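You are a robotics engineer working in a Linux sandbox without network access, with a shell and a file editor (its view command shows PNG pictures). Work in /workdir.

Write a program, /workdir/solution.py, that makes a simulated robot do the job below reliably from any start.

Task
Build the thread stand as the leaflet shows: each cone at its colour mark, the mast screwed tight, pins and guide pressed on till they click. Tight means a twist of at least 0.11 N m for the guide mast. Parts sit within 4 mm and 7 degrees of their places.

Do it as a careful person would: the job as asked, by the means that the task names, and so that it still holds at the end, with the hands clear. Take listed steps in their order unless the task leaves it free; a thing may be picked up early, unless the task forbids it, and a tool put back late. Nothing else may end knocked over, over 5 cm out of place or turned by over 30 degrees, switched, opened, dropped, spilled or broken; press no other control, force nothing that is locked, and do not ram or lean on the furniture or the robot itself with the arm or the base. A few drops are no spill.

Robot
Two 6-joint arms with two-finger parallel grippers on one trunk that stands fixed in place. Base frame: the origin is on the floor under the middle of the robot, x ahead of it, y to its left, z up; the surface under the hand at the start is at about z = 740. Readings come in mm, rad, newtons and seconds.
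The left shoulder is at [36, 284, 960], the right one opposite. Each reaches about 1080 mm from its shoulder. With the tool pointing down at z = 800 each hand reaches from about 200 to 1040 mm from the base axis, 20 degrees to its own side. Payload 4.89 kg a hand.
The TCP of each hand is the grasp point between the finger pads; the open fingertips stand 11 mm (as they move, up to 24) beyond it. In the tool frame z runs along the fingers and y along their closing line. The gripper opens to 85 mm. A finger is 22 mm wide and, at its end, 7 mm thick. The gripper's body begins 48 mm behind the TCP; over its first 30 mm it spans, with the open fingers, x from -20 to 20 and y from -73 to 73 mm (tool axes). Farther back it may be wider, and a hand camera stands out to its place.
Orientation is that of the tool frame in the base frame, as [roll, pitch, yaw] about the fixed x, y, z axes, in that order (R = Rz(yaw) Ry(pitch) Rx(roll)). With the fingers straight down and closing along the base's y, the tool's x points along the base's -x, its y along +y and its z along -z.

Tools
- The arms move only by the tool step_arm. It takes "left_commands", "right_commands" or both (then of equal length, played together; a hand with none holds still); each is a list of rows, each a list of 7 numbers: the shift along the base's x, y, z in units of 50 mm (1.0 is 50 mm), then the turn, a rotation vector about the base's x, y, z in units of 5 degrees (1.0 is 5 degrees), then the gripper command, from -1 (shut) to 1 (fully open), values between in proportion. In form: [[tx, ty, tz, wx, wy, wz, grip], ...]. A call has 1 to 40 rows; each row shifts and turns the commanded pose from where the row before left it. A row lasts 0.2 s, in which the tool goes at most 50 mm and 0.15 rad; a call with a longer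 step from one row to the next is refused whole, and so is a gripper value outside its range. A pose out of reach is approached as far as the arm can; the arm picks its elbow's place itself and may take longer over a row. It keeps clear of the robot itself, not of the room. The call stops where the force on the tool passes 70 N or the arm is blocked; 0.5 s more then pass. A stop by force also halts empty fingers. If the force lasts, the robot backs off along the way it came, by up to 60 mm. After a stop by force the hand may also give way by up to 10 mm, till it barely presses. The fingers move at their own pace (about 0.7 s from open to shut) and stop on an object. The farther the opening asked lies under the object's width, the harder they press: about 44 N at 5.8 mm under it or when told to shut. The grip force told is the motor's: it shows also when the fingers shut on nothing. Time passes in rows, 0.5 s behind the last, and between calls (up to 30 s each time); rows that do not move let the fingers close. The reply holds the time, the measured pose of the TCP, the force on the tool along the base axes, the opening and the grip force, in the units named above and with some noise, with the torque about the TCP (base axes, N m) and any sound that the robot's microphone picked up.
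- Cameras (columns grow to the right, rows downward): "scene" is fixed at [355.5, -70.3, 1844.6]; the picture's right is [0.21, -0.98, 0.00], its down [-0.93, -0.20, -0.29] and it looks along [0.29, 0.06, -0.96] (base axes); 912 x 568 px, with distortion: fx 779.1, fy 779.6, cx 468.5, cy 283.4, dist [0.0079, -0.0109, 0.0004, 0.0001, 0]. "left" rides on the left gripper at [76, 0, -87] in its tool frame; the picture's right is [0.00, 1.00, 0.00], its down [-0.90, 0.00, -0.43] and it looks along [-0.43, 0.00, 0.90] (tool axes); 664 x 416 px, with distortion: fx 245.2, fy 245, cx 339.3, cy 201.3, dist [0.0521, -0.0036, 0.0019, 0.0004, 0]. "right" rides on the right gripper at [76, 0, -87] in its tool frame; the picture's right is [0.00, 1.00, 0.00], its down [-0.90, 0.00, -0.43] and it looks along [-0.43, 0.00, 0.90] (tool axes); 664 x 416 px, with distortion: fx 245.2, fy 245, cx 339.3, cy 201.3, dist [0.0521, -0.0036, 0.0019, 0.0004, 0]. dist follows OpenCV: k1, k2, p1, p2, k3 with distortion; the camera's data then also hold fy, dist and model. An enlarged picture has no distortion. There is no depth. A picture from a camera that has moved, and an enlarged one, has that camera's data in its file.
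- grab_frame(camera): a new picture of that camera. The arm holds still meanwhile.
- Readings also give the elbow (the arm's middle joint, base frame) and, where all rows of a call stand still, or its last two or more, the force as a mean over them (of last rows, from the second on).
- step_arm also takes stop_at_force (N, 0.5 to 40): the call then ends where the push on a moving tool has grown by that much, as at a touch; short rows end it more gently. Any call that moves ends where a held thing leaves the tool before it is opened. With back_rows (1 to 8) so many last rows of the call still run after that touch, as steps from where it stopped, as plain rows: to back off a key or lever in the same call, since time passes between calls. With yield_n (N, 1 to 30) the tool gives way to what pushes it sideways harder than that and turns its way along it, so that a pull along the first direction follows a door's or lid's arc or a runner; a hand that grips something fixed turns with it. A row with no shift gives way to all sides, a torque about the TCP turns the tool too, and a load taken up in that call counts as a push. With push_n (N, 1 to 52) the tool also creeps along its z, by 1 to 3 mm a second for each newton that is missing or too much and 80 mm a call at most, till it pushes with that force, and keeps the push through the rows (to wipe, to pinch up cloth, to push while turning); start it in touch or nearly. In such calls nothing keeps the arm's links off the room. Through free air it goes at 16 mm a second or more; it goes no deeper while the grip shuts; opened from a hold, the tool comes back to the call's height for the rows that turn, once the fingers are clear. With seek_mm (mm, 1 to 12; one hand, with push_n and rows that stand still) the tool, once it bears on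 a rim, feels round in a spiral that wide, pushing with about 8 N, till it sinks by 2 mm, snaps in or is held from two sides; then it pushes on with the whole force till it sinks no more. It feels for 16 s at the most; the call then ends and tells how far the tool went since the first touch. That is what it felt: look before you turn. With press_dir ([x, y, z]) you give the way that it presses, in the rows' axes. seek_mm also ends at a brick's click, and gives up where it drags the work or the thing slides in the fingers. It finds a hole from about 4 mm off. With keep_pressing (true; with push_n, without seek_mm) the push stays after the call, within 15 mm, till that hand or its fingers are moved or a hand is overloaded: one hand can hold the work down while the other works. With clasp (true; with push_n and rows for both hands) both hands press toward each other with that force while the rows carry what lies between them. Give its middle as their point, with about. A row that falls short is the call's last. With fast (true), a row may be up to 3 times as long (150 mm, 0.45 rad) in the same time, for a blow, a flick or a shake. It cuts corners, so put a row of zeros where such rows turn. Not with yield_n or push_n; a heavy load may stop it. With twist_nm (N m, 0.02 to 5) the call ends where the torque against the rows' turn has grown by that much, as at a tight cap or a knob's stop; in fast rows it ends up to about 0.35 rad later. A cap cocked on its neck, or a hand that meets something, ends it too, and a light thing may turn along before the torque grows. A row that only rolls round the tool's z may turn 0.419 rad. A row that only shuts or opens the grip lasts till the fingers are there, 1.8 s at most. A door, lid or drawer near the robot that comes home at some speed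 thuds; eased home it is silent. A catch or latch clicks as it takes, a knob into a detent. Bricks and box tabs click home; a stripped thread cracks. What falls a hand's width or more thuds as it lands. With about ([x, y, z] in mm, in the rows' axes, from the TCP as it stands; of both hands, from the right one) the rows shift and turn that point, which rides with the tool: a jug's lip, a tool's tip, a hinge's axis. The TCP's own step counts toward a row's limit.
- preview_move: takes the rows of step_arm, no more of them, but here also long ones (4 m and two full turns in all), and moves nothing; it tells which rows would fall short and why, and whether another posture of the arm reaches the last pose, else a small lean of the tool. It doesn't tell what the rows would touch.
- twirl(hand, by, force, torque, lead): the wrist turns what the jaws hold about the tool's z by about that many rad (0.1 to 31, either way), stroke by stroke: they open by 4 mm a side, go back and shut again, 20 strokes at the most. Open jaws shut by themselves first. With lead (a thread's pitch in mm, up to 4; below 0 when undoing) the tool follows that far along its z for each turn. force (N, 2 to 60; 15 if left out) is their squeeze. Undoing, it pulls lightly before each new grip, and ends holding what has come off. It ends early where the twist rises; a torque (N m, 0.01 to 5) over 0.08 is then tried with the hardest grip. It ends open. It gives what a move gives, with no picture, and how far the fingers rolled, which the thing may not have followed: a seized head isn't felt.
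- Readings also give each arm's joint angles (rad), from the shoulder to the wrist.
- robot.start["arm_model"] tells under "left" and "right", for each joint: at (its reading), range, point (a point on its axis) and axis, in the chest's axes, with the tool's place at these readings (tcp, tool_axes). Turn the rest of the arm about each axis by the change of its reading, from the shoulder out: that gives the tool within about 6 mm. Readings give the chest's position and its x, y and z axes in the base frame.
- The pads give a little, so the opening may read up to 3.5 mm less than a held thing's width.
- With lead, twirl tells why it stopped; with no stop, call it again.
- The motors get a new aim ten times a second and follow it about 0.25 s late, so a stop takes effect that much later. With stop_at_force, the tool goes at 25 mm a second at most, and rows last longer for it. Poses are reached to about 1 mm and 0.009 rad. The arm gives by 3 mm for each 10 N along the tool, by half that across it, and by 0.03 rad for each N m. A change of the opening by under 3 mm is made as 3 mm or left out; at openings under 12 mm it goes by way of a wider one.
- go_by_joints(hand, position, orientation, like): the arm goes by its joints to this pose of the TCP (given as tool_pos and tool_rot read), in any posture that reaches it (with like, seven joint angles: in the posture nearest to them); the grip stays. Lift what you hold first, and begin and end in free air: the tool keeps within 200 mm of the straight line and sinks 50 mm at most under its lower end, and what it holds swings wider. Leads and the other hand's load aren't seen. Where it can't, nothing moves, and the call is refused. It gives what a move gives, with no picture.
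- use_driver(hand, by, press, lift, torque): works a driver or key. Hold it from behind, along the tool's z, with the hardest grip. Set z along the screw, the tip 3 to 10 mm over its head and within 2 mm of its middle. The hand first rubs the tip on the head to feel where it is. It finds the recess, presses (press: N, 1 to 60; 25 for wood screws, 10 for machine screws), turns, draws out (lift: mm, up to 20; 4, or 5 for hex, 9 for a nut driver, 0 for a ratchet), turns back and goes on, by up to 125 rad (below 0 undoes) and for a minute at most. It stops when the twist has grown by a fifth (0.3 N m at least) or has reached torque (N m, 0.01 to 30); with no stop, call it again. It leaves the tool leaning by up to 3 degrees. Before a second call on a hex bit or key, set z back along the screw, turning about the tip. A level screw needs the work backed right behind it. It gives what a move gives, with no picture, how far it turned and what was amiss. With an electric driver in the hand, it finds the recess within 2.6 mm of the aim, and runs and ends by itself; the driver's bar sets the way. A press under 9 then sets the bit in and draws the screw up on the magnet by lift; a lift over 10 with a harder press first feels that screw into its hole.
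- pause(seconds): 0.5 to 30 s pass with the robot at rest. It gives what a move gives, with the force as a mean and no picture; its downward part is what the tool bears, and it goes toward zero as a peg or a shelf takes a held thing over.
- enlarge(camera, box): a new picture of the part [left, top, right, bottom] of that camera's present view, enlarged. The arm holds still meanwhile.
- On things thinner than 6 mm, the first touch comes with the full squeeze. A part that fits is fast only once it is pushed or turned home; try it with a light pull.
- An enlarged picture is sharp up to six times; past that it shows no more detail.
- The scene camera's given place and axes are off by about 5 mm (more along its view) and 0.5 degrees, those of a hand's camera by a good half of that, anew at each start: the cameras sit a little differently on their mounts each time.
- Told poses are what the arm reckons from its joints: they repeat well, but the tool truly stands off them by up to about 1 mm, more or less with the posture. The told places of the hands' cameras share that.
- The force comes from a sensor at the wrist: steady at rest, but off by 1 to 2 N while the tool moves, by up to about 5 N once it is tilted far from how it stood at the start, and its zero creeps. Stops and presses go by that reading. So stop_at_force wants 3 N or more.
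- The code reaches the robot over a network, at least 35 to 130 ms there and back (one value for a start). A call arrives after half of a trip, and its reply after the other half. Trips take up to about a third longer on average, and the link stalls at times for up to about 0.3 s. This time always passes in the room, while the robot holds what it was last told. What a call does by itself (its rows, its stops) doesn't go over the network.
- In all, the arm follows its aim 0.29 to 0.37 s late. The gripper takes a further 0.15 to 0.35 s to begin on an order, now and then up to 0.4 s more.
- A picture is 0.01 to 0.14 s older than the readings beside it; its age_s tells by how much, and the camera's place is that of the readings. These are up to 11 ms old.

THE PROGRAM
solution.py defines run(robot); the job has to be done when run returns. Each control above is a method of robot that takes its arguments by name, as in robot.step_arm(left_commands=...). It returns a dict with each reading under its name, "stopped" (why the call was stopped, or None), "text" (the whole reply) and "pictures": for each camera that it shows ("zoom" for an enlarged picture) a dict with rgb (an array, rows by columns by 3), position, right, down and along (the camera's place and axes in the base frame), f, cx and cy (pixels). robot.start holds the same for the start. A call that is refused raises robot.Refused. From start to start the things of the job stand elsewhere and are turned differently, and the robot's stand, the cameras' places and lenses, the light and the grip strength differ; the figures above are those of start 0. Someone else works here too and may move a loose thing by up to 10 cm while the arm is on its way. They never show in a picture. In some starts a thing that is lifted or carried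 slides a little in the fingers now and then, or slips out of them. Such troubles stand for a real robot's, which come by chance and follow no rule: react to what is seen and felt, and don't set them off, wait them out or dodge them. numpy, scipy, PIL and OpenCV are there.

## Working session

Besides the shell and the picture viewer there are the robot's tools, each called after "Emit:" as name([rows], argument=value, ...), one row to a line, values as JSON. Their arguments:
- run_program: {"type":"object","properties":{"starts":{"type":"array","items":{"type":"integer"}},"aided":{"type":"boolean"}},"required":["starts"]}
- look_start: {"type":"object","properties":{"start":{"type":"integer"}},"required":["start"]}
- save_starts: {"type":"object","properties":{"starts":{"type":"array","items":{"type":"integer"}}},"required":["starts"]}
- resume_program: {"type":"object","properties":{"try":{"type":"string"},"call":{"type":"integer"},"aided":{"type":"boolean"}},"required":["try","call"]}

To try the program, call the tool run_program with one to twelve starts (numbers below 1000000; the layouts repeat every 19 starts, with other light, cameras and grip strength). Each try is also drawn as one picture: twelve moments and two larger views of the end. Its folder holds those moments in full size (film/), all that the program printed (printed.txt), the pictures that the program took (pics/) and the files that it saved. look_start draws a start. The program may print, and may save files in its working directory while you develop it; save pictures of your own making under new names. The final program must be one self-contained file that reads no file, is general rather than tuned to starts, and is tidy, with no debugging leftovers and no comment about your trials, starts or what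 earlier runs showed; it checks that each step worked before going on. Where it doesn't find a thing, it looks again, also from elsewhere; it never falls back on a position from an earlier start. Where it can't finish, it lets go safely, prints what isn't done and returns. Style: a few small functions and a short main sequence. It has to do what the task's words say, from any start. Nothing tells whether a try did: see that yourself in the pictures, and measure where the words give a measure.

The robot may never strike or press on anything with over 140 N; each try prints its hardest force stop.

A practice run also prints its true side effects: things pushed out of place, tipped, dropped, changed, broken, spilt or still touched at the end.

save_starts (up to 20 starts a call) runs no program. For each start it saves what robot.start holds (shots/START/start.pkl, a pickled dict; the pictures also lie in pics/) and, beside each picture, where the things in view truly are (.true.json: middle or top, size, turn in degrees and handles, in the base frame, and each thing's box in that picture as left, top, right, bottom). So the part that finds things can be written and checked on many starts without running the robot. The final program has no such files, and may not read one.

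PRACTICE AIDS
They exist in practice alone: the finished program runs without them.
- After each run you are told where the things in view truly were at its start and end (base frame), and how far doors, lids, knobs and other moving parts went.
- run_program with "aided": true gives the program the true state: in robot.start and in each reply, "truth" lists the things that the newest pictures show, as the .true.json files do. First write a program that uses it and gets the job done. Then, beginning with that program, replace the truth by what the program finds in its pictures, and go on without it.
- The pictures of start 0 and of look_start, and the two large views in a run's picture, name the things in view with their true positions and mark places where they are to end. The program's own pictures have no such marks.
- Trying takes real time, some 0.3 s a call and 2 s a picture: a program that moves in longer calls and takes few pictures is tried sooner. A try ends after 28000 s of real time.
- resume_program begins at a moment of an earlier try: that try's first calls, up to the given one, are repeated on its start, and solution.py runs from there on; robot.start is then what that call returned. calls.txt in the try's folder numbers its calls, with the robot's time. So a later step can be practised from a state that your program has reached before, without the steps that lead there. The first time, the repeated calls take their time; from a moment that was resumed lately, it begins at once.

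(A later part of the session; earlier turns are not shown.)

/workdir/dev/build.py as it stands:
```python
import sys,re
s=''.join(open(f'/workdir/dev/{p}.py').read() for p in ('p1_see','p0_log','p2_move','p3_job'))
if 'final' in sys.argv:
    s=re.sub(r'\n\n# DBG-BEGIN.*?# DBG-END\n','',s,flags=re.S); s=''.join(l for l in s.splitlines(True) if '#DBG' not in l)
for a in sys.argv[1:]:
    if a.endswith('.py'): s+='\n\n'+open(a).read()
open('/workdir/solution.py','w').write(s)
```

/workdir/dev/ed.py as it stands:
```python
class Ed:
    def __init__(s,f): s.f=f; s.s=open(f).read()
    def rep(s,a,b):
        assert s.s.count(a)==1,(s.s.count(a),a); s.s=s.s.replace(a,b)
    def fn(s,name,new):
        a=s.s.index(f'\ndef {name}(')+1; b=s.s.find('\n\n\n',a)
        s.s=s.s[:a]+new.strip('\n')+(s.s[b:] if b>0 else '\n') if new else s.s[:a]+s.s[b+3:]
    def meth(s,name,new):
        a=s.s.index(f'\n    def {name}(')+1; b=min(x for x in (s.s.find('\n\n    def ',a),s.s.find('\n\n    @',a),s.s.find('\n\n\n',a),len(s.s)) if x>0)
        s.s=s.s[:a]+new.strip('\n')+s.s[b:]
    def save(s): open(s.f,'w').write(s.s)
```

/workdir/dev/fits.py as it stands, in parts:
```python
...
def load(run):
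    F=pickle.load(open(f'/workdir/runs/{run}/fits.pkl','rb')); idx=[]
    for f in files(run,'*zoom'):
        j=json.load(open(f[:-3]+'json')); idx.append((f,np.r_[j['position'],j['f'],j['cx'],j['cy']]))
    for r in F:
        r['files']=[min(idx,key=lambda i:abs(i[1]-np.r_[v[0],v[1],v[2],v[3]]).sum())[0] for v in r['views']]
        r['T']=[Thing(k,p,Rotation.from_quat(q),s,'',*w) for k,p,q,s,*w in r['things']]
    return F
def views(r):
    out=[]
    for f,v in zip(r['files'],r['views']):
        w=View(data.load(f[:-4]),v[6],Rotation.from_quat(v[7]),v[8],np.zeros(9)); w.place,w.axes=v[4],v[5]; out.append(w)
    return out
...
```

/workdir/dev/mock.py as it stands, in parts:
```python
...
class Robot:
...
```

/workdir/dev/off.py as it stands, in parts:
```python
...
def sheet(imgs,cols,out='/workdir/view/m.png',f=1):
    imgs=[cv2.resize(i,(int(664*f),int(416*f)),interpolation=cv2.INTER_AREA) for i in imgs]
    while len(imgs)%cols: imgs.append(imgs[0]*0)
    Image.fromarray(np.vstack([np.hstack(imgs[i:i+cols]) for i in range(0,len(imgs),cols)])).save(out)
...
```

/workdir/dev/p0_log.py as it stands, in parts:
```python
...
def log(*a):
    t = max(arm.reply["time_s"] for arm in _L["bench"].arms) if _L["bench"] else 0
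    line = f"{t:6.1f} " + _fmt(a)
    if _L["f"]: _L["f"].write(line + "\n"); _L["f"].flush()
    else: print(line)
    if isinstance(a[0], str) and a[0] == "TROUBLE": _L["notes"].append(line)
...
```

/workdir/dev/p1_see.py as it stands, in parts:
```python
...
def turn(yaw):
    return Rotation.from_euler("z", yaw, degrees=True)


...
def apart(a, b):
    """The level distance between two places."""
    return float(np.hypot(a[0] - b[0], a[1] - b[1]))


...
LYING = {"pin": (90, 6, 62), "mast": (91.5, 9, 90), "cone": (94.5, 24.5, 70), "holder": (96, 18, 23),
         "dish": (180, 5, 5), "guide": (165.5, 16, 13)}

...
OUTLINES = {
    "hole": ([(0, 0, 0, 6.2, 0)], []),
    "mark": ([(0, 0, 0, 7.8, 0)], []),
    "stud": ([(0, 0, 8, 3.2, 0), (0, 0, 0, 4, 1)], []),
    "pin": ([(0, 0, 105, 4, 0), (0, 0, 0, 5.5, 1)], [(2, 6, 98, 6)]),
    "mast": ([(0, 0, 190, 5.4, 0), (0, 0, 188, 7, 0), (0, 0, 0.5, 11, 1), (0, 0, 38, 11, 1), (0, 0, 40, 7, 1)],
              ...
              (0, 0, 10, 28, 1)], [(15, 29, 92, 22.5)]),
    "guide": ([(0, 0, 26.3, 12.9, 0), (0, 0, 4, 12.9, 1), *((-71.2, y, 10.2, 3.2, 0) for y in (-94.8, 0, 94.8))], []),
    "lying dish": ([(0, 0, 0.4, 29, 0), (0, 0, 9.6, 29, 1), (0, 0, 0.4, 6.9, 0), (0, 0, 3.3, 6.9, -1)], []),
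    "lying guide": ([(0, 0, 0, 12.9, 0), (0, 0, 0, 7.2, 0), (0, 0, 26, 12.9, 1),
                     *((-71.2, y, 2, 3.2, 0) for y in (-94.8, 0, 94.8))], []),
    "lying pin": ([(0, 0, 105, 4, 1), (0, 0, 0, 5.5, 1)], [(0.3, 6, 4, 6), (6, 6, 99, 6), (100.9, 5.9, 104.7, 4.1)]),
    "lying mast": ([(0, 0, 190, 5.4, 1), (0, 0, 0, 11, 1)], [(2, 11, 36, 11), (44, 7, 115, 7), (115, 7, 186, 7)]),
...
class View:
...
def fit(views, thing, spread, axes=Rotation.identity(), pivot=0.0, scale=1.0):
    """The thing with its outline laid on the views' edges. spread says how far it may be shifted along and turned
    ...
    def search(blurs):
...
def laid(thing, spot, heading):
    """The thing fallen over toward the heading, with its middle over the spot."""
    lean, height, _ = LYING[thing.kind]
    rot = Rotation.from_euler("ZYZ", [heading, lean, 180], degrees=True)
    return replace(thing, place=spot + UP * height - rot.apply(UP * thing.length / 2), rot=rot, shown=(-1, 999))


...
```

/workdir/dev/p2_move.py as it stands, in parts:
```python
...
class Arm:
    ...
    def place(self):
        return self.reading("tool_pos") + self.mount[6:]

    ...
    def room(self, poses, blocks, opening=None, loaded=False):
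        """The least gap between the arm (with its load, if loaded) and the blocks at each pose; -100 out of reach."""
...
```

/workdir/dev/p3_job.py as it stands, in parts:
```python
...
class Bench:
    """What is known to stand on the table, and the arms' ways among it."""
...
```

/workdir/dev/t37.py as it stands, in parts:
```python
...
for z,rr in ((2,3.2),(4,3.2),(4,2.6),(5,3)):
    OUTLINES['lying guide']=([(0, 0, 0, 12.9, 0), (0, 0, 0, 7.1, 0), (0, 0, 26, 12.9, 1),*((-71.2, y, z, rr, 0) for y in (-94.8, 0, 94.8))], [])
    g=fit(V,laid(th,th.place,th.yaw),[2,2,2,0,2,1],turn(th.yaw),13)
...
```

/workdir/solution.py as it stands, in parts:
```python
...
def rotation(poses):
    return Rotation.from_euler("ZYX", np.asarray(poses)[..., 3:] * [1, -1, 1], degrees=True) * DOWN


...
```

```bash
cd /workdir/dev && cat > t38.py <<'E'
from fits import *
F=[r for r in load('018_start114') if r['T'][1].kind=='guide' and r['t']>545 and apart(r['T'][1].place,[553,-152])<12 and abs(r['T'][1].yaw)<8]; F.sort(key=lambda r:-r['T'][1].score)
pick={}
for r in F: pick.setdefault(tuple(np.round(r['views'][0][0]/25)),r)
inv=list(pick.values())[:8]
up=[]
for d in sorted(glob.glob('/workdir/runs/019_*')):
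    G=[r for r in load(d.split('/')[-1]) if r['T'][1].kind=='guide' and r['T'][1].place[2]<745]
    if G: up.append(G[0])
pickle.dump((inv,up),open('/tmp/guides.pkl','wb'))
print(len(inv),len(up),[round(r['T'][1].score,2) for r in up],[round(r['T'][1].score,2) for r in inv])
sheet([views(r)[0].picture['rgb'] for r in inv[:2]+up[:2]],2,f=1)
E
python3 t38.py
```

```text
2 10 [0.79, 0.79, 0.71, 0.79, 0.8, 0.76, 0.84, 0.81, 0.8, 0.76] [0.67, 0.57]
```

View /workdir/view/m.png

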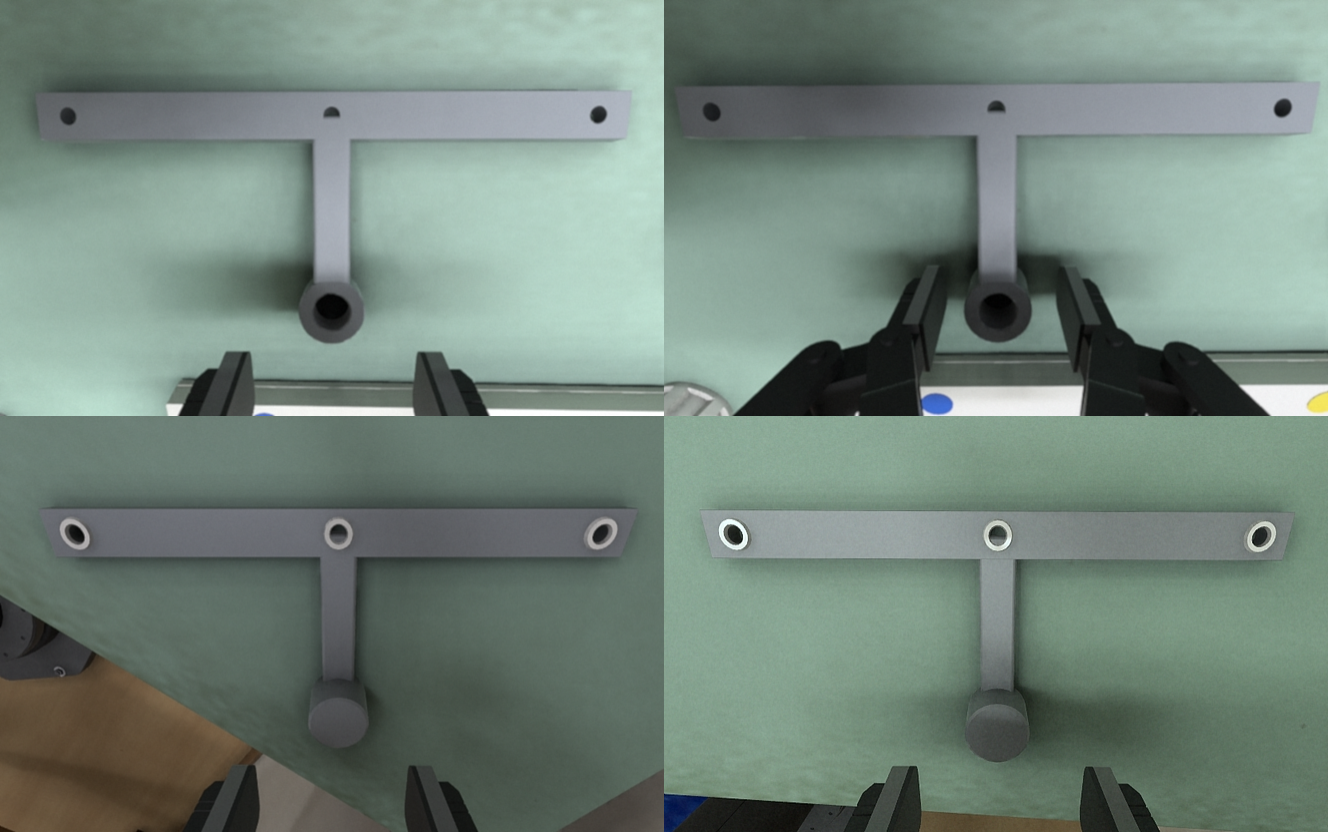

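```bash
cd /workdir/dev && cat > t39.py <<'E'
from fits import *
inv,up=pickle.load(open('/tmp/guides.pkl','rb'))
LYING['guide']=(165.5,17,13)
OUTLINES['lying guide']=([(0, 0, 0, 12.9, 0), (0, 0, 0, 7.1, 0),*((-71.2, y, 3, 2.9, 0) for y in (-94.8, 94.8))], [])
VI=[(views(r),r['T'][0]) for r in inv]; VU=[(views(r),r['T'][0]) for r in up[:6]]
for rr in ((3.2,),(5.2,),(5.5,),(5.8,),(3.2,5.5)):
    OUTLINES['guide']=([(0, 0, 26.3, 12.9, 0), (0, 0, 4, 12.9, 1), *((-71.2, y, 10.2, r, 0) for y in (-94.8, 0, 94.8) for r in rr)], [])
    out=[]
    for v,th in VI+VU:
        th=replace(th,rot=turn(th.yaw))
        a=fit(v,th,[6,6,0,0,0,2.5]); b=fit(v,laid(th,th.place,th.yaw),[6,6,0,0,0,2.5]); out.append(f"{a.score:.2f}/{b.score:.2f}")
    print(rr,*out)
E
python3 t39.py
```

```text
(3.2,) 0.67/0.79 0.57/0.69 0.79/0.49 0.79/0.55 0.71/0.45 0.79/0.55 0.80/0.55 0.76/0.52
(5.2,) 0.29/0.79 0.32/0.69 0.75/0.49 0.73/0.55 0.64/0.45 0.73/0.55 0.75/0.55 0.69/0.52
(5.5,) 0.29/0.79 0.32/0.69 0.72/0.49 0.66/0.55 0.60/0.45 0.68/0.55 0.68/0.55 0.62/0.52
(5.8,) 0.28/0.79 0.32/0.69 0.63/0.49 0.57/0.55 0.51/0.45 0.57/0.55 0.58/0.55 0.53/0.52
(3.2, 5.5) 0.40/0.79 0.35/0.69 0.79/0.49 0.76/0.55 0.72/0.45 0.77/0.55 0.78/0.55 0.73/0.52
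```

```bash
cd /workdir/dev && python3 - <<'E'
from ed import Ed
e=Ed('p1_see.py')
e.rep('"guide": (165.5, 16, 13)','"guide": (165.5, 17, 13)')
e.rep('''    "guide": ([(0, 0, 26.3, 12.9, 0), (0, 0, 4, 12.9, 1), *((-71.2, y, 10.2, 3.2, 0) for y in (-94.8, 0, 94.8))], []),
''','''    "guide": ([(0, 0, 26.3, 12.9, 0), (0, 0, 4, 12.9, 1),
               *((-71.2, y, 10.2, radius, 0) for y in (-94.8, 0, 94.8) for radius in (3.2, 5.2))], []),
''')
e.rep('''    "lying guide": ([(0, 0, 0, 12.9, 0), (0, 0, 0, 7.2, 0), (0, 0, 26, 12.9, 1),
                     *((-71.2, y, 2, 3.2, 0) for y in (-94.8, 0, 94.8))], []),
''','''    "lying guide": ([(0, 0, 0, 12.9, 0), (0, 0, 0, 7.1, 0), (-71.2, -94.8, 3, 2.9, 0), (-71.2, 94.8, 3, 2.9, 0)], []),
''')
e.save()
E
cat > t40.py <<'E'
from fits import *
from multiprocessing import Pool
def one(d):
    out=[]
    F=load(d.split('/')[-1])
    for r in F:
        th,fi=r['T']
        if fi.kind=='guide' and fi.place[2]>745:
            v=views(r); g=fit(v,fi,[1.5,.8,.12,.4,2,2],turn(fi.yaw),16)
            out.append(('G',round(fi.score,2),round(g.score,2),np.round(g.place-fi.place,2).tolist()))
    first={}
    for r in F:
        th,fi=r['T']
        if fi.kind=='dish' and fi.place[2]==740 and fi.score>.3: first.setdefault(tuple(np.round(fi.place[:2]/20)),r)
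    for r in first.values():
        v=views(r); th=r['T'][0]
        a=fit(v,th,[6,6,0,0,0,0]); b=fit(v,laid(th,th.place,0),[6,6,0,0,0,0]); out.append(('D',round(a.score,2),round(b.score,2)))
    return out
if __name__=='__main__':
    R=sum(Pool(6).map(one,sorted(glob.glob('/workdir/runs/019_*')+glob.glob('/workdir/runs/018_*'))),[])
    D=sorted([(round(a-b,2),a) for k,a,b,*_ in R if k=='D']); print(len(D),D[:10],D[-1])
    G=[r for r in R if r[0]=='G']; print(len(G)); print(np.percentile([g[2]-g[1] for g in G],[0,10,50,90]), np.percentile(np.abs([g[3] for g in G]),[50,90,100],axis=0), sorted(g[2] for g in G)[:8])
E
nproc; time python3 t40.py
```

```text
2
36 [(0.02, 0.92), (0.1, 0.75), (0.1, 0.8), (0.11, 0.84), (0.11, 0.85), (0.12, 0.8), (0.12, 0.85), (0.12, 0.86), (0.13, 0.83), (0.13, 0.84)] (0.26, 0.67)
186
[-0.24 -0.22 -0.02  0.03] [[0.1  0.08 0.01]
 [0.73 0.51 0.02]
 [4.95 1.24 0.04]] [0.04, 0.05, 0.05, 0.06, 0.06, 0.06, 0.07, 0.07]
real	0m52.426s
user	1m35.425s
sys	0m5.561s
```

```bash
cd /workdir/dev && cat > t41.py <<'E'
from fits import *
for d in sorted(glob.glob('/workdir/runs/019_*'))[:7]:
    F=load(d.split('/')[-1]); o=[]
    for r in F:
        th,fi=r['T']
        if fi.kind=='guide':
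            v=views(r); g=fit(v,fi,[1.5,.8,.12,.4,2,2],turn(fi.yaw),16)
            o.append(f"{fi.place[2]:.0f}:{fi.score:.2f}>{g.score:.2f} {abs(g.place-fi.place).max():.1f}")
    print(d[-3:],o)
E
python3 t41.py
```

```text
209 []
210 ['740:0.79>0.82 0.1', '740:0.69>0.75 0.1', '920:0.02>0.11 4.2', '940:0.11>0.11 1.4', '740:0.17>0.20 0.1', '740:0.07>0.12 2.6', '740:0.13>0.14 0.9', '740:0.06>0.05 0.1', '761:0.10>0.07 0.4', '740:0.10>0.10 0.2', '740:0.12>0.11 0.9', '740:0.12>0.18 0.3', '740:0.09>0.14 0.0', '761:0.13>0.11 0.8', '761:0.11>0.10 0.4', '740:0.06>0.06 0.2', '740:0.07>0.09 0.2', '740:0.20>0.22 0.1', '740:0.12>0.14 0.2', '740:0.10>0.11 0.7', '740:0.06>0.05 0.5', '761:0.10>0.08 0.4', '740:0.08>0.08 0.3', '740:0.08>0.15 0.2', '740:0.08>0.06 0.4', '740:0.07>0.05 0.3', '740:0.07>0.07 0.3', '740:0.06>0.04 0.2', '740:0.09>0.08 0.5', '740:0.10>0.10 0.1', '761:0.10>0.11 0.3', '761:0.09>0.12 0.5', '740:0.10>0.09 0.2', '740:0.08>0.09 0.5', '761:0.09>0.07 0.2', '761:0.13>0.09 0.7', '740:0.09>0.12 0.3', '740:0.12>0.12 0.8', '740:0.10>0.09 0.9', '740:0.07>0.07 0.1', '740:0.07>0.05 0.2', '740:0.12>0.15 0.7', '740:0.10>0.09 0.0', '740:0.09>0.10 0.3', '740:0.10>0.09 0.6', '740:0.14>0.15 0.6', '740:0.14>0.14 0.5', '740:0.11>0.17 0.8', '740:0.10>0.14 0.2', '761:0.08>0.07 0.3', '761:0.12>0.08 0.3', '740:0.10>0.13 0.0', '740:0.11>0.10 0.3', '740:0.06>0.06 0.3', '740:0.04>0.05 0.2', '740:0.07>0.07 0.8', '761:0.11>0.09 0.2', '761:0.11>0.09 0.8', '740:0.15>0.20 1.0', '740:0.06>0.07 1.2', '740:0.12>0.10 0.7', '740:0.07>0.09 0.5', '740:0.12>0.09 0.8', '740:0.12>0.13 0.9', '740:0.10>0.11 0.4', '740:0.12>0.15 0.2', '761:0.12>0.09 0.7', '761:0.08>0.06 0.2', '740:0.06>0.08 0.7', '740:0.10>0.09 0.5', '740:0.17>0.16 0.1', '740:0.11>0.13 0.2', '740:0.09>0.10 1.2', '740:0.07>0.08 0.0', '761:0.10>0.09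 0.7', '740:0.07>0.08 0.3', '740:0.08>0.15 0.2', '740:0.08>0.05 0.8', '740:0.06>0.03 0.2', '740:0.08>0.10 0.1', '740:0.08>0.06 0.4', '740:0.04>0.07 0.2', '740:0.08>0.08 0.1', '761:0.11>0.11 0.1', '761:0.10>0.13 0.3', '740:0.10>0.17 0.5', '740:0.11>0.10 0.5', '761:0.09>0.07 0.2', '761:0.11>0.09 0.5', '740:0.11>0.09 0.1', '740:0.07>0.07 0.3', '740:0.10>0.10 1.2', '740:0.08>0.06 0.2', '740:0.08>0.07 0.3', '740:0.11>0.10 0.7', '740:0.09>0.07 0.2', '740:0.14>0.13 0.5', '740:0.10>0.08 0.2', '740:0.14>0.13 0.2', '740:0.14>0.16 0.3', '740:0.11>0.17 0.8', '740:0.06>0.09 0.3', '761:0.09>0.10 0.9', '761:0.11>0.08 0.8', '740:0.08>0.12 0.1', '740:0.08>0.09 0.6', '740:0.08>0.06 0.4', '740:0.05>0.06 0.1', '740:0.07>0.05 0.1', '761:0.10>0.09 1.1', '761:0.10>0.11 0.4', '740:0.17>0.20 0.2', '740:0.07>0.07 0.3', '740:0.12>0.10 0.1', '740:0.07>0.07 0.5', '740:0.12>0.12 0.2', '740:0.09>0.10 0.5', '740:0.09>0.09 0.9', '740:0.09>0.10 1.6', '761:0.13>0.09 1.0', '761:0.10>0.10 0.1', '740:0.08>0.09 0.3', '740:0.11>0.09 0.5', '740:0.17>0.16 0.5', '740:0.07>0.12 2.7', '740:0.10>0.13 0.5', '740:0.07>0.08 0.4', '761:0.09>0.08 0.4', '740:0.09>0.08 0.2', '740:0.07>0.10 0.1', '740:0.06>0.06 0.1', '740:0.07>0.05 0.4', '740:0.07>0.08 0.3', '740:0.07>0.06 0.7', '740:0.04>0.07 0.9', '740:0.06>0.07 0.3', '761:0.10>0.08 0.2', '761:0.08>0.15 0.1', '740:0.10>0.17 0.3', '740:0.09>0.10 0.5', '761:0.09>0.07 0.6', '761:0.11>0.10 0.7', '740:0.09>0.09 0.5', '740:0.07>0.05 0.7', '740:0.08>0.10 0.5', '740:0.07>0.05 0.3', '740:0.06>0.05 0.1', '740:0.10>0.09 0.4', '740:0.09>0.07 0.1', '740:0.10>0.09 1.1', '740:0.13>0.15 0.3', '740:0.14>0.15 0.4', '740:0.15>0.17 0.5', '740:0.11>0.17 0.9', '740:0.09>0.10 0.2', '761:0.10>0.09 1.4', '761:0.13>0.08 0.5', '740:0.09>0.13 0.1', '740:0.08>0.07 1.6', '740:0.06>0.05 0.2', '740:0.05>0.05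 0.4', '740:0.07>0.06 0.4', '761:0.12>0.15 1.1', '761:0.10>0.09 0.4', '740:0.19>0.21 0.1', '740:0.08>0.07 0.2', '740:0.13>0.14 0.4', '740:0.08>0.08 0.2', '761:0.10>0.08 0.5', '740:0.10>0.12 0.3', '740:0.11>0.11 1.7', '740:0.11>0.11 0.5', '740:0.10>0.13 0.3', '761:0.14>0.12 0.7', '761:0.13>0.12 0.2', '740:0.09>0.10 0.2', '740:0.05>0.07 0.5', '740:0.18>0.25 1.9', '740:0.10>0.11 0.3', '740:0.06>0.12 0.1', '740:0.11>0.11 0.7', '761:0.11>0.09 0.2', '740:0.10>0.08 0.4', '740:0.08>0.10 0.7', '740:0.08>0.09 0.2', '740:0.08>0.05 0.7', '740:0.08>0.08 0.2', '740:0.08>0.07 0.2', '740:0.04>0.05 0.5', '740:0.07>0.11 1.8', '761:0.09>0.12 1.0', '761:0.10>0.15 0.3', '740:0.10>0.09 0.8', '740:0.09>0.11 0.1', '761:0.11>0.12 0.6', '761:0.09>0.09 0.3', '740:0.11>0.09 0.2', '740:0.11>0.12 0.4', '740:0.06>0.06 0.1', '740:0.07>0.05 0.1', '740:0.08>0.07 0.2', '740:0.08>0.07 0.4', '740:0.11>0.11 0.8', '740:0.10>0.10 0.4', '740:0.14>0.14 0.3', '740:0.12>0.13 0.3', '740:0.14>0.14 0.2', '740:0.11>0.20 0.7', '740:0.09>0.10 0.1', '761:0.10>0.11 1.0', '761:0.12>0.07 0.9', '740:0.08>0.12 0.1', '740:0.06>0.06 0.1', '740:0.07>0.07 0.5', '740:0.05>0.06 0.8', '740:0.07>0.06 0.0', '761:0.12>0.15 0.9', '761:0.10>0.09 0.5', '740:0.19>0.22 0.4', '740:0.09>0.11 0.7', '740:0.13>0.14 0.3', '740:0.08>0.14 0.5', '740:0.10>0.14 0.3', '740:0.09>0.08 0.0', '740:0.12>0.11 0.8', '740:0.08>0.10 0.6', '761:0.12>0.11 0.7', '761:0.09>0.10 0.8', '740:0.10>0.11 0.0', '740:0.06>0.09 0.5', '740:0.17>0.24 2.1', '740:0.11>0.11 1.0', '740:0.11>0.13 1.1', '740:0.08>0.13 0.1', '761:0.11>0.09 0.2', '740:0.11>0.08 0.2', '740:0.08>0.11 0.5', '740:0.07>0.06 0.5', '740:0.07>0.05 0.3', '740:0.08>0.07 0.4', '740:0.06>0.07 0.6', '740:0.04>0.04 0.2', '740:0.06>0.08 0.1', '761:0.10>0.11 0.3', '761:0.09>0.14 0.5', '740:0.11>0.17 0.4', '740:0.06>0.06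 0.2', '761:0.13>0.12 0.6', '761:0.12>0.10 0.7', '740:0.12>0.10 0.2', '740:0.11>0.11 0.2', '740:0.10>0.12 1.6', '740:0.07>0.06 1.2', '740:0.06>0.06 0.4', '740:0.12>0.13 0.2', '740:0.08>0.08 0.1', '740:0.09>0.10 0.5', '740:0.10>0.13 1.6', '740:0.13>0.16 0.6', '740:0.12>0.13 0.3', '740:0.09>0.09 0.6', '740:0.09>0.10 0.2', '761:0.12>0.08 0.4', '761:0.14>0.09 0.4', '740:0.10>0.13 0.2', '740:0.07>0.04 0.2', '740:0.09>0.11 0.2', '740:0.05>0.07 0.1', '740:0.08>0.06 0.5', '761:0.12>0.09 0.7', '761:0.10>0.12 0.3', '740:0.14>0.19 1.4', '740:0.09>0.13 0.8', '740:0.14>0.11 0.2', '740:0.08>0.08 1.2', '761:0.12>0.09 0.1', '740:0.11>0.10 0.1', '740:0.11>0.12 0.8', '740:0.12>0.20 0.7', '740:0.09>0.09 0.5', '761:0.10>0.08 1.5', '761:0.10>0.10 0.2', '740:0.12>0.10 0.1', '740:0.06>0.08 0.1', '740:0.20>0.24 0.9', '740:0.12>0.11 0.4', '740:0.08>0.11 1.2', '740:0.08>0.09 0.3', '761:0.10>0.08 0.2', '740:0.08>0.10 0.8', '740:0.08>0.08 0.1', '740:0.08>0.08 0.2', '740:0.05>0.04 0.6', '740:0.08>0.12 0.2', '740:0.08>0.07 0.3', '740:0.04>0.04 0.2', '740:0.06>0.07 0.2', '761:0.09>0.11 0.5', '761:0.09>0.14 0.4', '740:0.09>0.10 0.0', '740:0.07>0.07 0.9', '761:0.14>0.13 0.7', '761:0.10>0.09 0.8', '740:0.09>0.09 0.6', '740:0.11>0.13 0.2', '740:0.08>0.09 0.6', '740:0.06>0.04 2.3', '740:0.08>0.06 0.3', '740:0.10>0.09 0.1', '740:0.07>0.08 0.3', '740:0.11>0.10 0.9', '740:0.11>0.12 0.1', '740:0.12>0.12 0.4', '740:0.12>0.13 0.2', '740:0.09>0.08 0.1', '740:0.09>0.09 0.1', '761:0.09>0.09 0.9', '761:0.12>0.08 0.6', '740:0.09>0.13 0.3', '740:0.11>0.10 0.3', '740:0.07>0.08 0.7', '740:0.05>0.06 0.2', '740:0.09>0.09 0.2', '761:0.13>0.13 1.1', '761:0.09>0.11 0.3', '740:0.16>0.21 1.0', '740:0.10>0.15 1.4', '740:0.12>0.12 0.3', '740:0.06>0.07 0.3', '761:0.10>0.07 0.2', '761:0.10>0.09 0.4', '740:0.10>0.13 0.4', '740:0.10>0.15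 0.9', '740:0.09>0.12 0.5', '740:0.10>0.11 0.6', '761:0.10>0.07 0.1', '761:0.10>0.12 0.3', '740:0.08>0.09 0.4', '740:0.07>0.08 0.1', '740:0.19>0.18 0.4', '740:0.11>0.13 1.6', '740:0.08>0.12 0.4', '740:0.12>0.12 0.2', '761:0.09>0.06 1.3', '740:0.08>0.11 0.7', '740:0.07>0.10 0.2', '740:0.07>0.06 1.1', '740:0.07>0.05 0.6', '740:0.07>0.07 0.5', '740:0.08>0.06 0.2', '740:0.04>0.05 0.4', '740:0.06>0.07 0.2', '761:0.11>0.12 0.5', '761:0.09>0.14 0.6', '740:0.09>0.08 0.1', '740:0.08>0.08 0.4', '761:0.13>0.13 0.7', '761:0.12>0.10 0.5', '740:0.09>0.15 0.5', '740:0.11>0.16 2.9', '740:0.07>0.06 0.3', '740:0.07>0.08 0.1', '740:0.09>0.06 0.1', '740:0.12>0.12 0.3', '740:0.06>0.06 0.6', '740:0.13>0.14 0.9', '740:0.07>0.07 0.3', '740:0.15>0.16 0.2', '740:0.14>0.14 0.3', '740:0.11>0.14 0.7', '740:0.09>0.10 0.6', '761:0.08>0.09 0.2', '761:0.14>0.08 0.2', '740:0.09>0.13 0.5', '740:0.09>0.08 1.2', '740:0.07>0.08 0.0', '740:0.05>0.06 0.5', '740:0.08>0.07 0.3', '761:0.10>0.14 0.8', '761:0.11>0.10 0.3', '740:0.19>0.20 0.6', '740:0.08>0.10 0.5', '740:0.14>0.15 0.2', '740:0.07>0.10 1.0', '761:0.09>0.08 0.7', '740:0.13>0.13 0.3', '740:0.10>0.11 1.3', '740:0.14>0.18 1.0', '740:0.10>0.14 0.1', '761:0.10>0.12 0.4', '761:0.08>0.06 0.2', '740:0.06>0.07 0.4', '740:0.06>0.09 1.0', '740:0.21>0.25 1.2', '740:0.07>0.09 0.3', '740:0.09>0.09 1.6', '740:0.06>0.05 0.2', '761:0.11>0.09 0.5', '740:0.10>0.07 0.9', '740:0.10>0.10 0.1', '740:0.08>0.07 0.6', '740:0.07>0.05 0.1', '740:0.08>0.08 0.5', '740:0.08>0.06 0.2', '740:0.03>0.04 0.2', '740:0.07>0.07 0.2', '761:0.09>0.10 0.4', '761:0.11>0.09 0.5', '740:0.10>0.11 0.1', '740:0.06>0.10 1.2', '761:0.13>0.12 1.2', '761:0.12>0.10 0.4', '740:0.10>0.09 0.3', '740:0.11>0.13 0.7', '740:0.11>0.09 0.4', '740:0.07>0.08 0.1', '740:0.06>0.06 0.3', '740:0.08>0.10 0.3', '740:0.09>0.08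 0.2', '740:0.09>0.08 0.3', '740:0.08>0.10 0.1', '740:0.14>0.15 0.4', '740:0.13>0.13 0.5', '740:0.11>0.14 0.6', '740:0.10>0.09 0.4', '761:0.08>0.08 0.5', '761:0.11>0.09 0.6', '740:0.11>0.14 0.1', '740:0.07>0.08 0.5', '740:0.07>0.09 0.3', '740:0.04>0.08 0.6', '740:0.08>0.10 0.1', '761:0.10>0.10 0.1', '761:0.11>0.12 0.2']
211 ['740:0.79>0.80 0.1', '740:0.77>0.77 0.0', '973:0.71>0.72 0.0', '974:0.70>0.72 0.0', '933:0.80>0.80 0.1']
212 ['740:0.71>0.74 0.0', '740:0.72>0.73 0.1', '973:0.72>0.74 0.1', '974:0.70>0.72 0.1', '933:0.77>0.78 0.1']
213 ['740:0.79>0.80 0.0', '740:0.77>0.79 0.0', '974:0.70>0.71 0.0', '974:0.70>0.71 0.1', '934:0.81>0.80 0.1', '933:0.80>0.79 0.1']
214 ['740:0.80>0.82 0.1', '740:0.83>0.83 0.1', '973:0.72>0.75 0.1', '974:0.71>0.73 0.1', '933:0.80>0.80 0.0']
215 ['740:0.76>0.77 0.1', '740:0.75>0.75 0.0', '973:0.75>0.73 0.0', '974:0.74>0.72 0.1', '933:0.80>0.78 0.1']
```

```bash
cd /workdir/dev && python3 build.py && python3 - <<'E'
import sys; sys.path.insert(0,'/workdir')
import solution as S, numpy as np, pickle
for t in (-45,0,45,68):
    R=S.rotation([0,0,0,0,t,0]); print(t,'fingers',R.apply([0,0,1]),'camera',R.apply(S.HAND_CAMERA),'looks',R.apply([-.43,0,.9]))
st=pickle.load(open('/workdir/shots/0/start.pkl','rb')); print(st['left_tool_pos'],st['pictures']['left']['position'],st['pictures']['left']['along'])
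E
cat t22.py | head -40
```

```text
-45 fingers [-0.7  0.0 -0.7] camera [  7.8   0.0 115.3] looks [-0.3  0.0 -0.9]
0 fingers [ 0.0  0.0 -1.0] camera [-76.0   0.0  87.0] looks [ 0.4  0.0 -0.9]
45 fingers [ 0.7  0.0 -0.7] camera [-115.3    0.0    7.8] looks [ 0.9  0.0 -0.3]
68 fingers [ 0.9  0.0 -0.4] camera [-109.1    0.0  -37.9] looks [1.0 0.0 0.1]
[633.1, 182.7, 1060.0] [ 555.7  182.7 1146.2] [ 0.4  0.0 -0.9]
import sys; args=sys.argv[1:]; sys.argv=sys.argv[:1]
from mock import *
from multiprocessing import Pool
import os,collections
def trial(seed):
    os.makedirs(f'/tmp/mk{os.getpid()}',exist_ok=True); os.chdir(f'/tmp/mk{os.getpid()}')
    rg=np.random.default_rng(seed); n=int(rg.choice([n for n in LAY if n!=10])); kind=['pin','holder','mast','cone'][seed%4]
    S.Bench.notice=lambda b,v:None; S.Arm.look=lambda s:1; S.sight=lambda a,s:s.home; S.Arm.zoom=lambda s,*a,**k:1
    S.fit=lambda v,t,*a:S.replace(t,place=t.place.copy(),score=1.); S.check_hold=lambda a:None; S.is_fast=lambda a:True; S.press=lambda a,f:True
    S.inspect=lambda a,t:S.replace(t,score=1.)
    r=Robot(n); b=S.Bench(r); S.log_start(b); b.plate=S.Thing('plate',np.array([*data.MID[n],740.])); b.mapped=True; b.marks=['yellow','red','blue']
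    b.things=[S.Thing(k,p,S.turn(y),1,c) for k,p,y,c in LAY[n]]
    i=S.STEPS.index((kind,1))
    for k,st in S.STEPS[:i+1]:
        site=S.site_of(b,k,st); t=b.loose(k,site.home.colour)[0]; b.forget(t)
        if (k,st)!=(kind,1): b.fitted.append(site.home)
    for _ in range(999):
        p=b.plate.at([rg.normal(20,110),rg.normal(0,170),0]); p[2]=761 if S.on_plate(b.plate,p,0) else 740
        t=S.laid(S.Thing(kind,p,colour=site.home.colour),p,rg.uniform(-180,180))
        c=t.at(S.grid([0],[0],np.linspace(t.radius*.7,t.length-t.radius*.7,9))); c[:,2]=p[2]+12
        if abs(p[0]-b.plate.place[0])<200 and S.clearance(c[None],np.full(9,min(9.9,t.radius)),b.blocks(b.arms[0],t if 0 else None)[:] if p[2]==740 else [x for x in b.blocks(b.arms[0]) if x[6]!=761])[0]>max(0,t.radius-10): break
    b.things.append(t); res='ok'
    try: S.install(b,site)
    except S.Trouble as e: res=str(e)
    L=open('log.txt').read().split('\n')
    return kind,res,tuple(l.split('[')[1].split()[4].split('.')[0] for l in L if ' grasp' in l),n,(p-b.plate.place).round().tolist(),round(t.yaw),[l[15:] for l in L if 'TROUBLE' in l][:1],seed
R=Pool(4).map(trial,range(int(args[0])))
print(collections.Counter((r[0],r[1],len(r[2])) for r in R))
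for r in [r for r in R if r[1]!='ok' or len(r[2])>3 or r[6]][:25]: print(r[0],r[1][:20],r[2][:4],*r[3:])
```

```bash
cd /workdir/dev && cat > t42.py <<'E'
import sys; sys.argv=sys.argv[:1]
from mock import *
r=Robot(0); b=S.Bench(r); arm=b.arms[0]
far=[[0,5000,0,1,1,1,741]]
for h in (12,16,20,30,35,45,60,80,100):
    o=[]
    for yaw in (0,60,-60,120,-120,160):
        T=np.arange(-100,101,1.)
        P=np.array([[620,250,740+h,yaw,t,0] for t in T]); ok=arm.room(P,far,60)>2
        i=100; 
        lo=hi=100
        while lo>0 and ok[lo-1]: lo-=1
        while hi<200 and ok[hi+1]: hi+=1
        o.append((int(T[lo]),int(T[hi])))
    print(h,o)
E
python3 t42.py
```

```text
12 [(-62, 45), (-62, 45), (-62, 45), (-62, 45), (-62, 45), (-58, 38)]
16 [(-65, 47), (-65, 47), (-65, 47), (-65, 47), (-65, 47), (-59, 38)]
20 [(-67, 48), (-67, 48), (-67, 48), (-67, 48), (-67, 48), (-60, 38)]
30 [(-72, 53), (-72, 53), (-72, 53), (-72, 53), (-72, 53), (-62, 38)]
35 [(-75, 55), (-75, 55), (-75, 55), (-74, 55), (-75, 55), (-63, 38)]
45 [(-81, 60), (-81, 60), (-81, 60), (-75, 60), (-80, 60), (-65, 38)]
60 [(-89, 67), (-89, 67), (-89, 67), (-78, 67), (-82, 67), (-68, 38)]
80 [(-89, 72), (-95, 76), (-95, 76), (-80, 76), (-84, 76), (-73, 38)]
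100 [(-90, 77), (-100, 86), (-100, 83), (-83, 87), (-86, 87), (-77, 38)]
```

```bash
cd /workdir/runs && python3 - <<'E'
import glob,re
for d in sorted(glob.glob('01[5789]_*')+glob.glob('02[01]_*')):
    try: L=open(d+'/log.txt').read().split('\n')
    except: continue
    for i,l in enumerate(L):
        if 'TROUBLE' in l and 'not in the jaws' in l and not any('DROPPED' in x for x in L[max(0,i-3):i]):
            j=max(k for k in range(i) if ' grasp ' in L[k]); lo=[k for k in range(j,i) if ' low ' in L[k]]
            if not lo: continue
            g=re.search(r'\[(.*?)\]',L[j]).group(1).split()
            rep=[x for x in L[lo[-1]:i] if 'reply' in x]
            p=re.findall(r'\[([-\d. ]{20,})\]',rep[-1])[0].split() if rep and re.findall(r'\[([-\d. ]{20,})\]',rep[-1]) else None
            print(d[:3],d[9:],l.split()[3],'dt',round(float(l[:6])-float(L[lo[-1]][:6]),1),[round(float(a)-float(b)) for a,b in zip(p[:3],g[:3])] if p else None, 'sock' if any('socket' in x for x in L[j:i]) else '', end=' | ')
E
```

```text
015 11 pad dt 5.6 [0, -2, 0]  | 015 14 pad dt 6.4 [26, -143, 156]  | 015 14 pad dt 12.2 None sock | 015 15 pin dt 7.2 [-80, -308, 124]  | 015 9 pad dt 3.9 [0, 2, 29]  | 018 110 pin dt 4.3 None  | 018 110 pin dt 4.5 None  | 018 110 pin dt 4.4 None  | 018 110 pin dt 4.7 None  | 018 110 pin dt 4.7 None  | 018 110 pin dt 4.5 None  | 019 209 pin dt 8.3 [-193, -203, 134]  | 019 210 cone dt 7.6 [-200, 278, 163]  | 019 210 cone dt 4.5 [-4, -4, 31]  | 019 210 guide dt 6.2 [-59, 26, 117]  | 019 214 pad dt 4.5 [0, 0, 30]  | 019 216 pad dt 9.9 None sock | 019 216 cone dt 6.0 [-49, 171, 134]  | 019 216 cone dt 5.2 None  | 019 217 pin dt 7.5 [-148, -192, 132]  | 019 219 pad dt 5.2 None  | 019 219 cone dt 6.6 [-82, 143, 162]  | 019 219 cone dt 6.2 [-86, 59, 163]  | 021 304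 pad dt 4.9 [0, 1, 30]  | 
```

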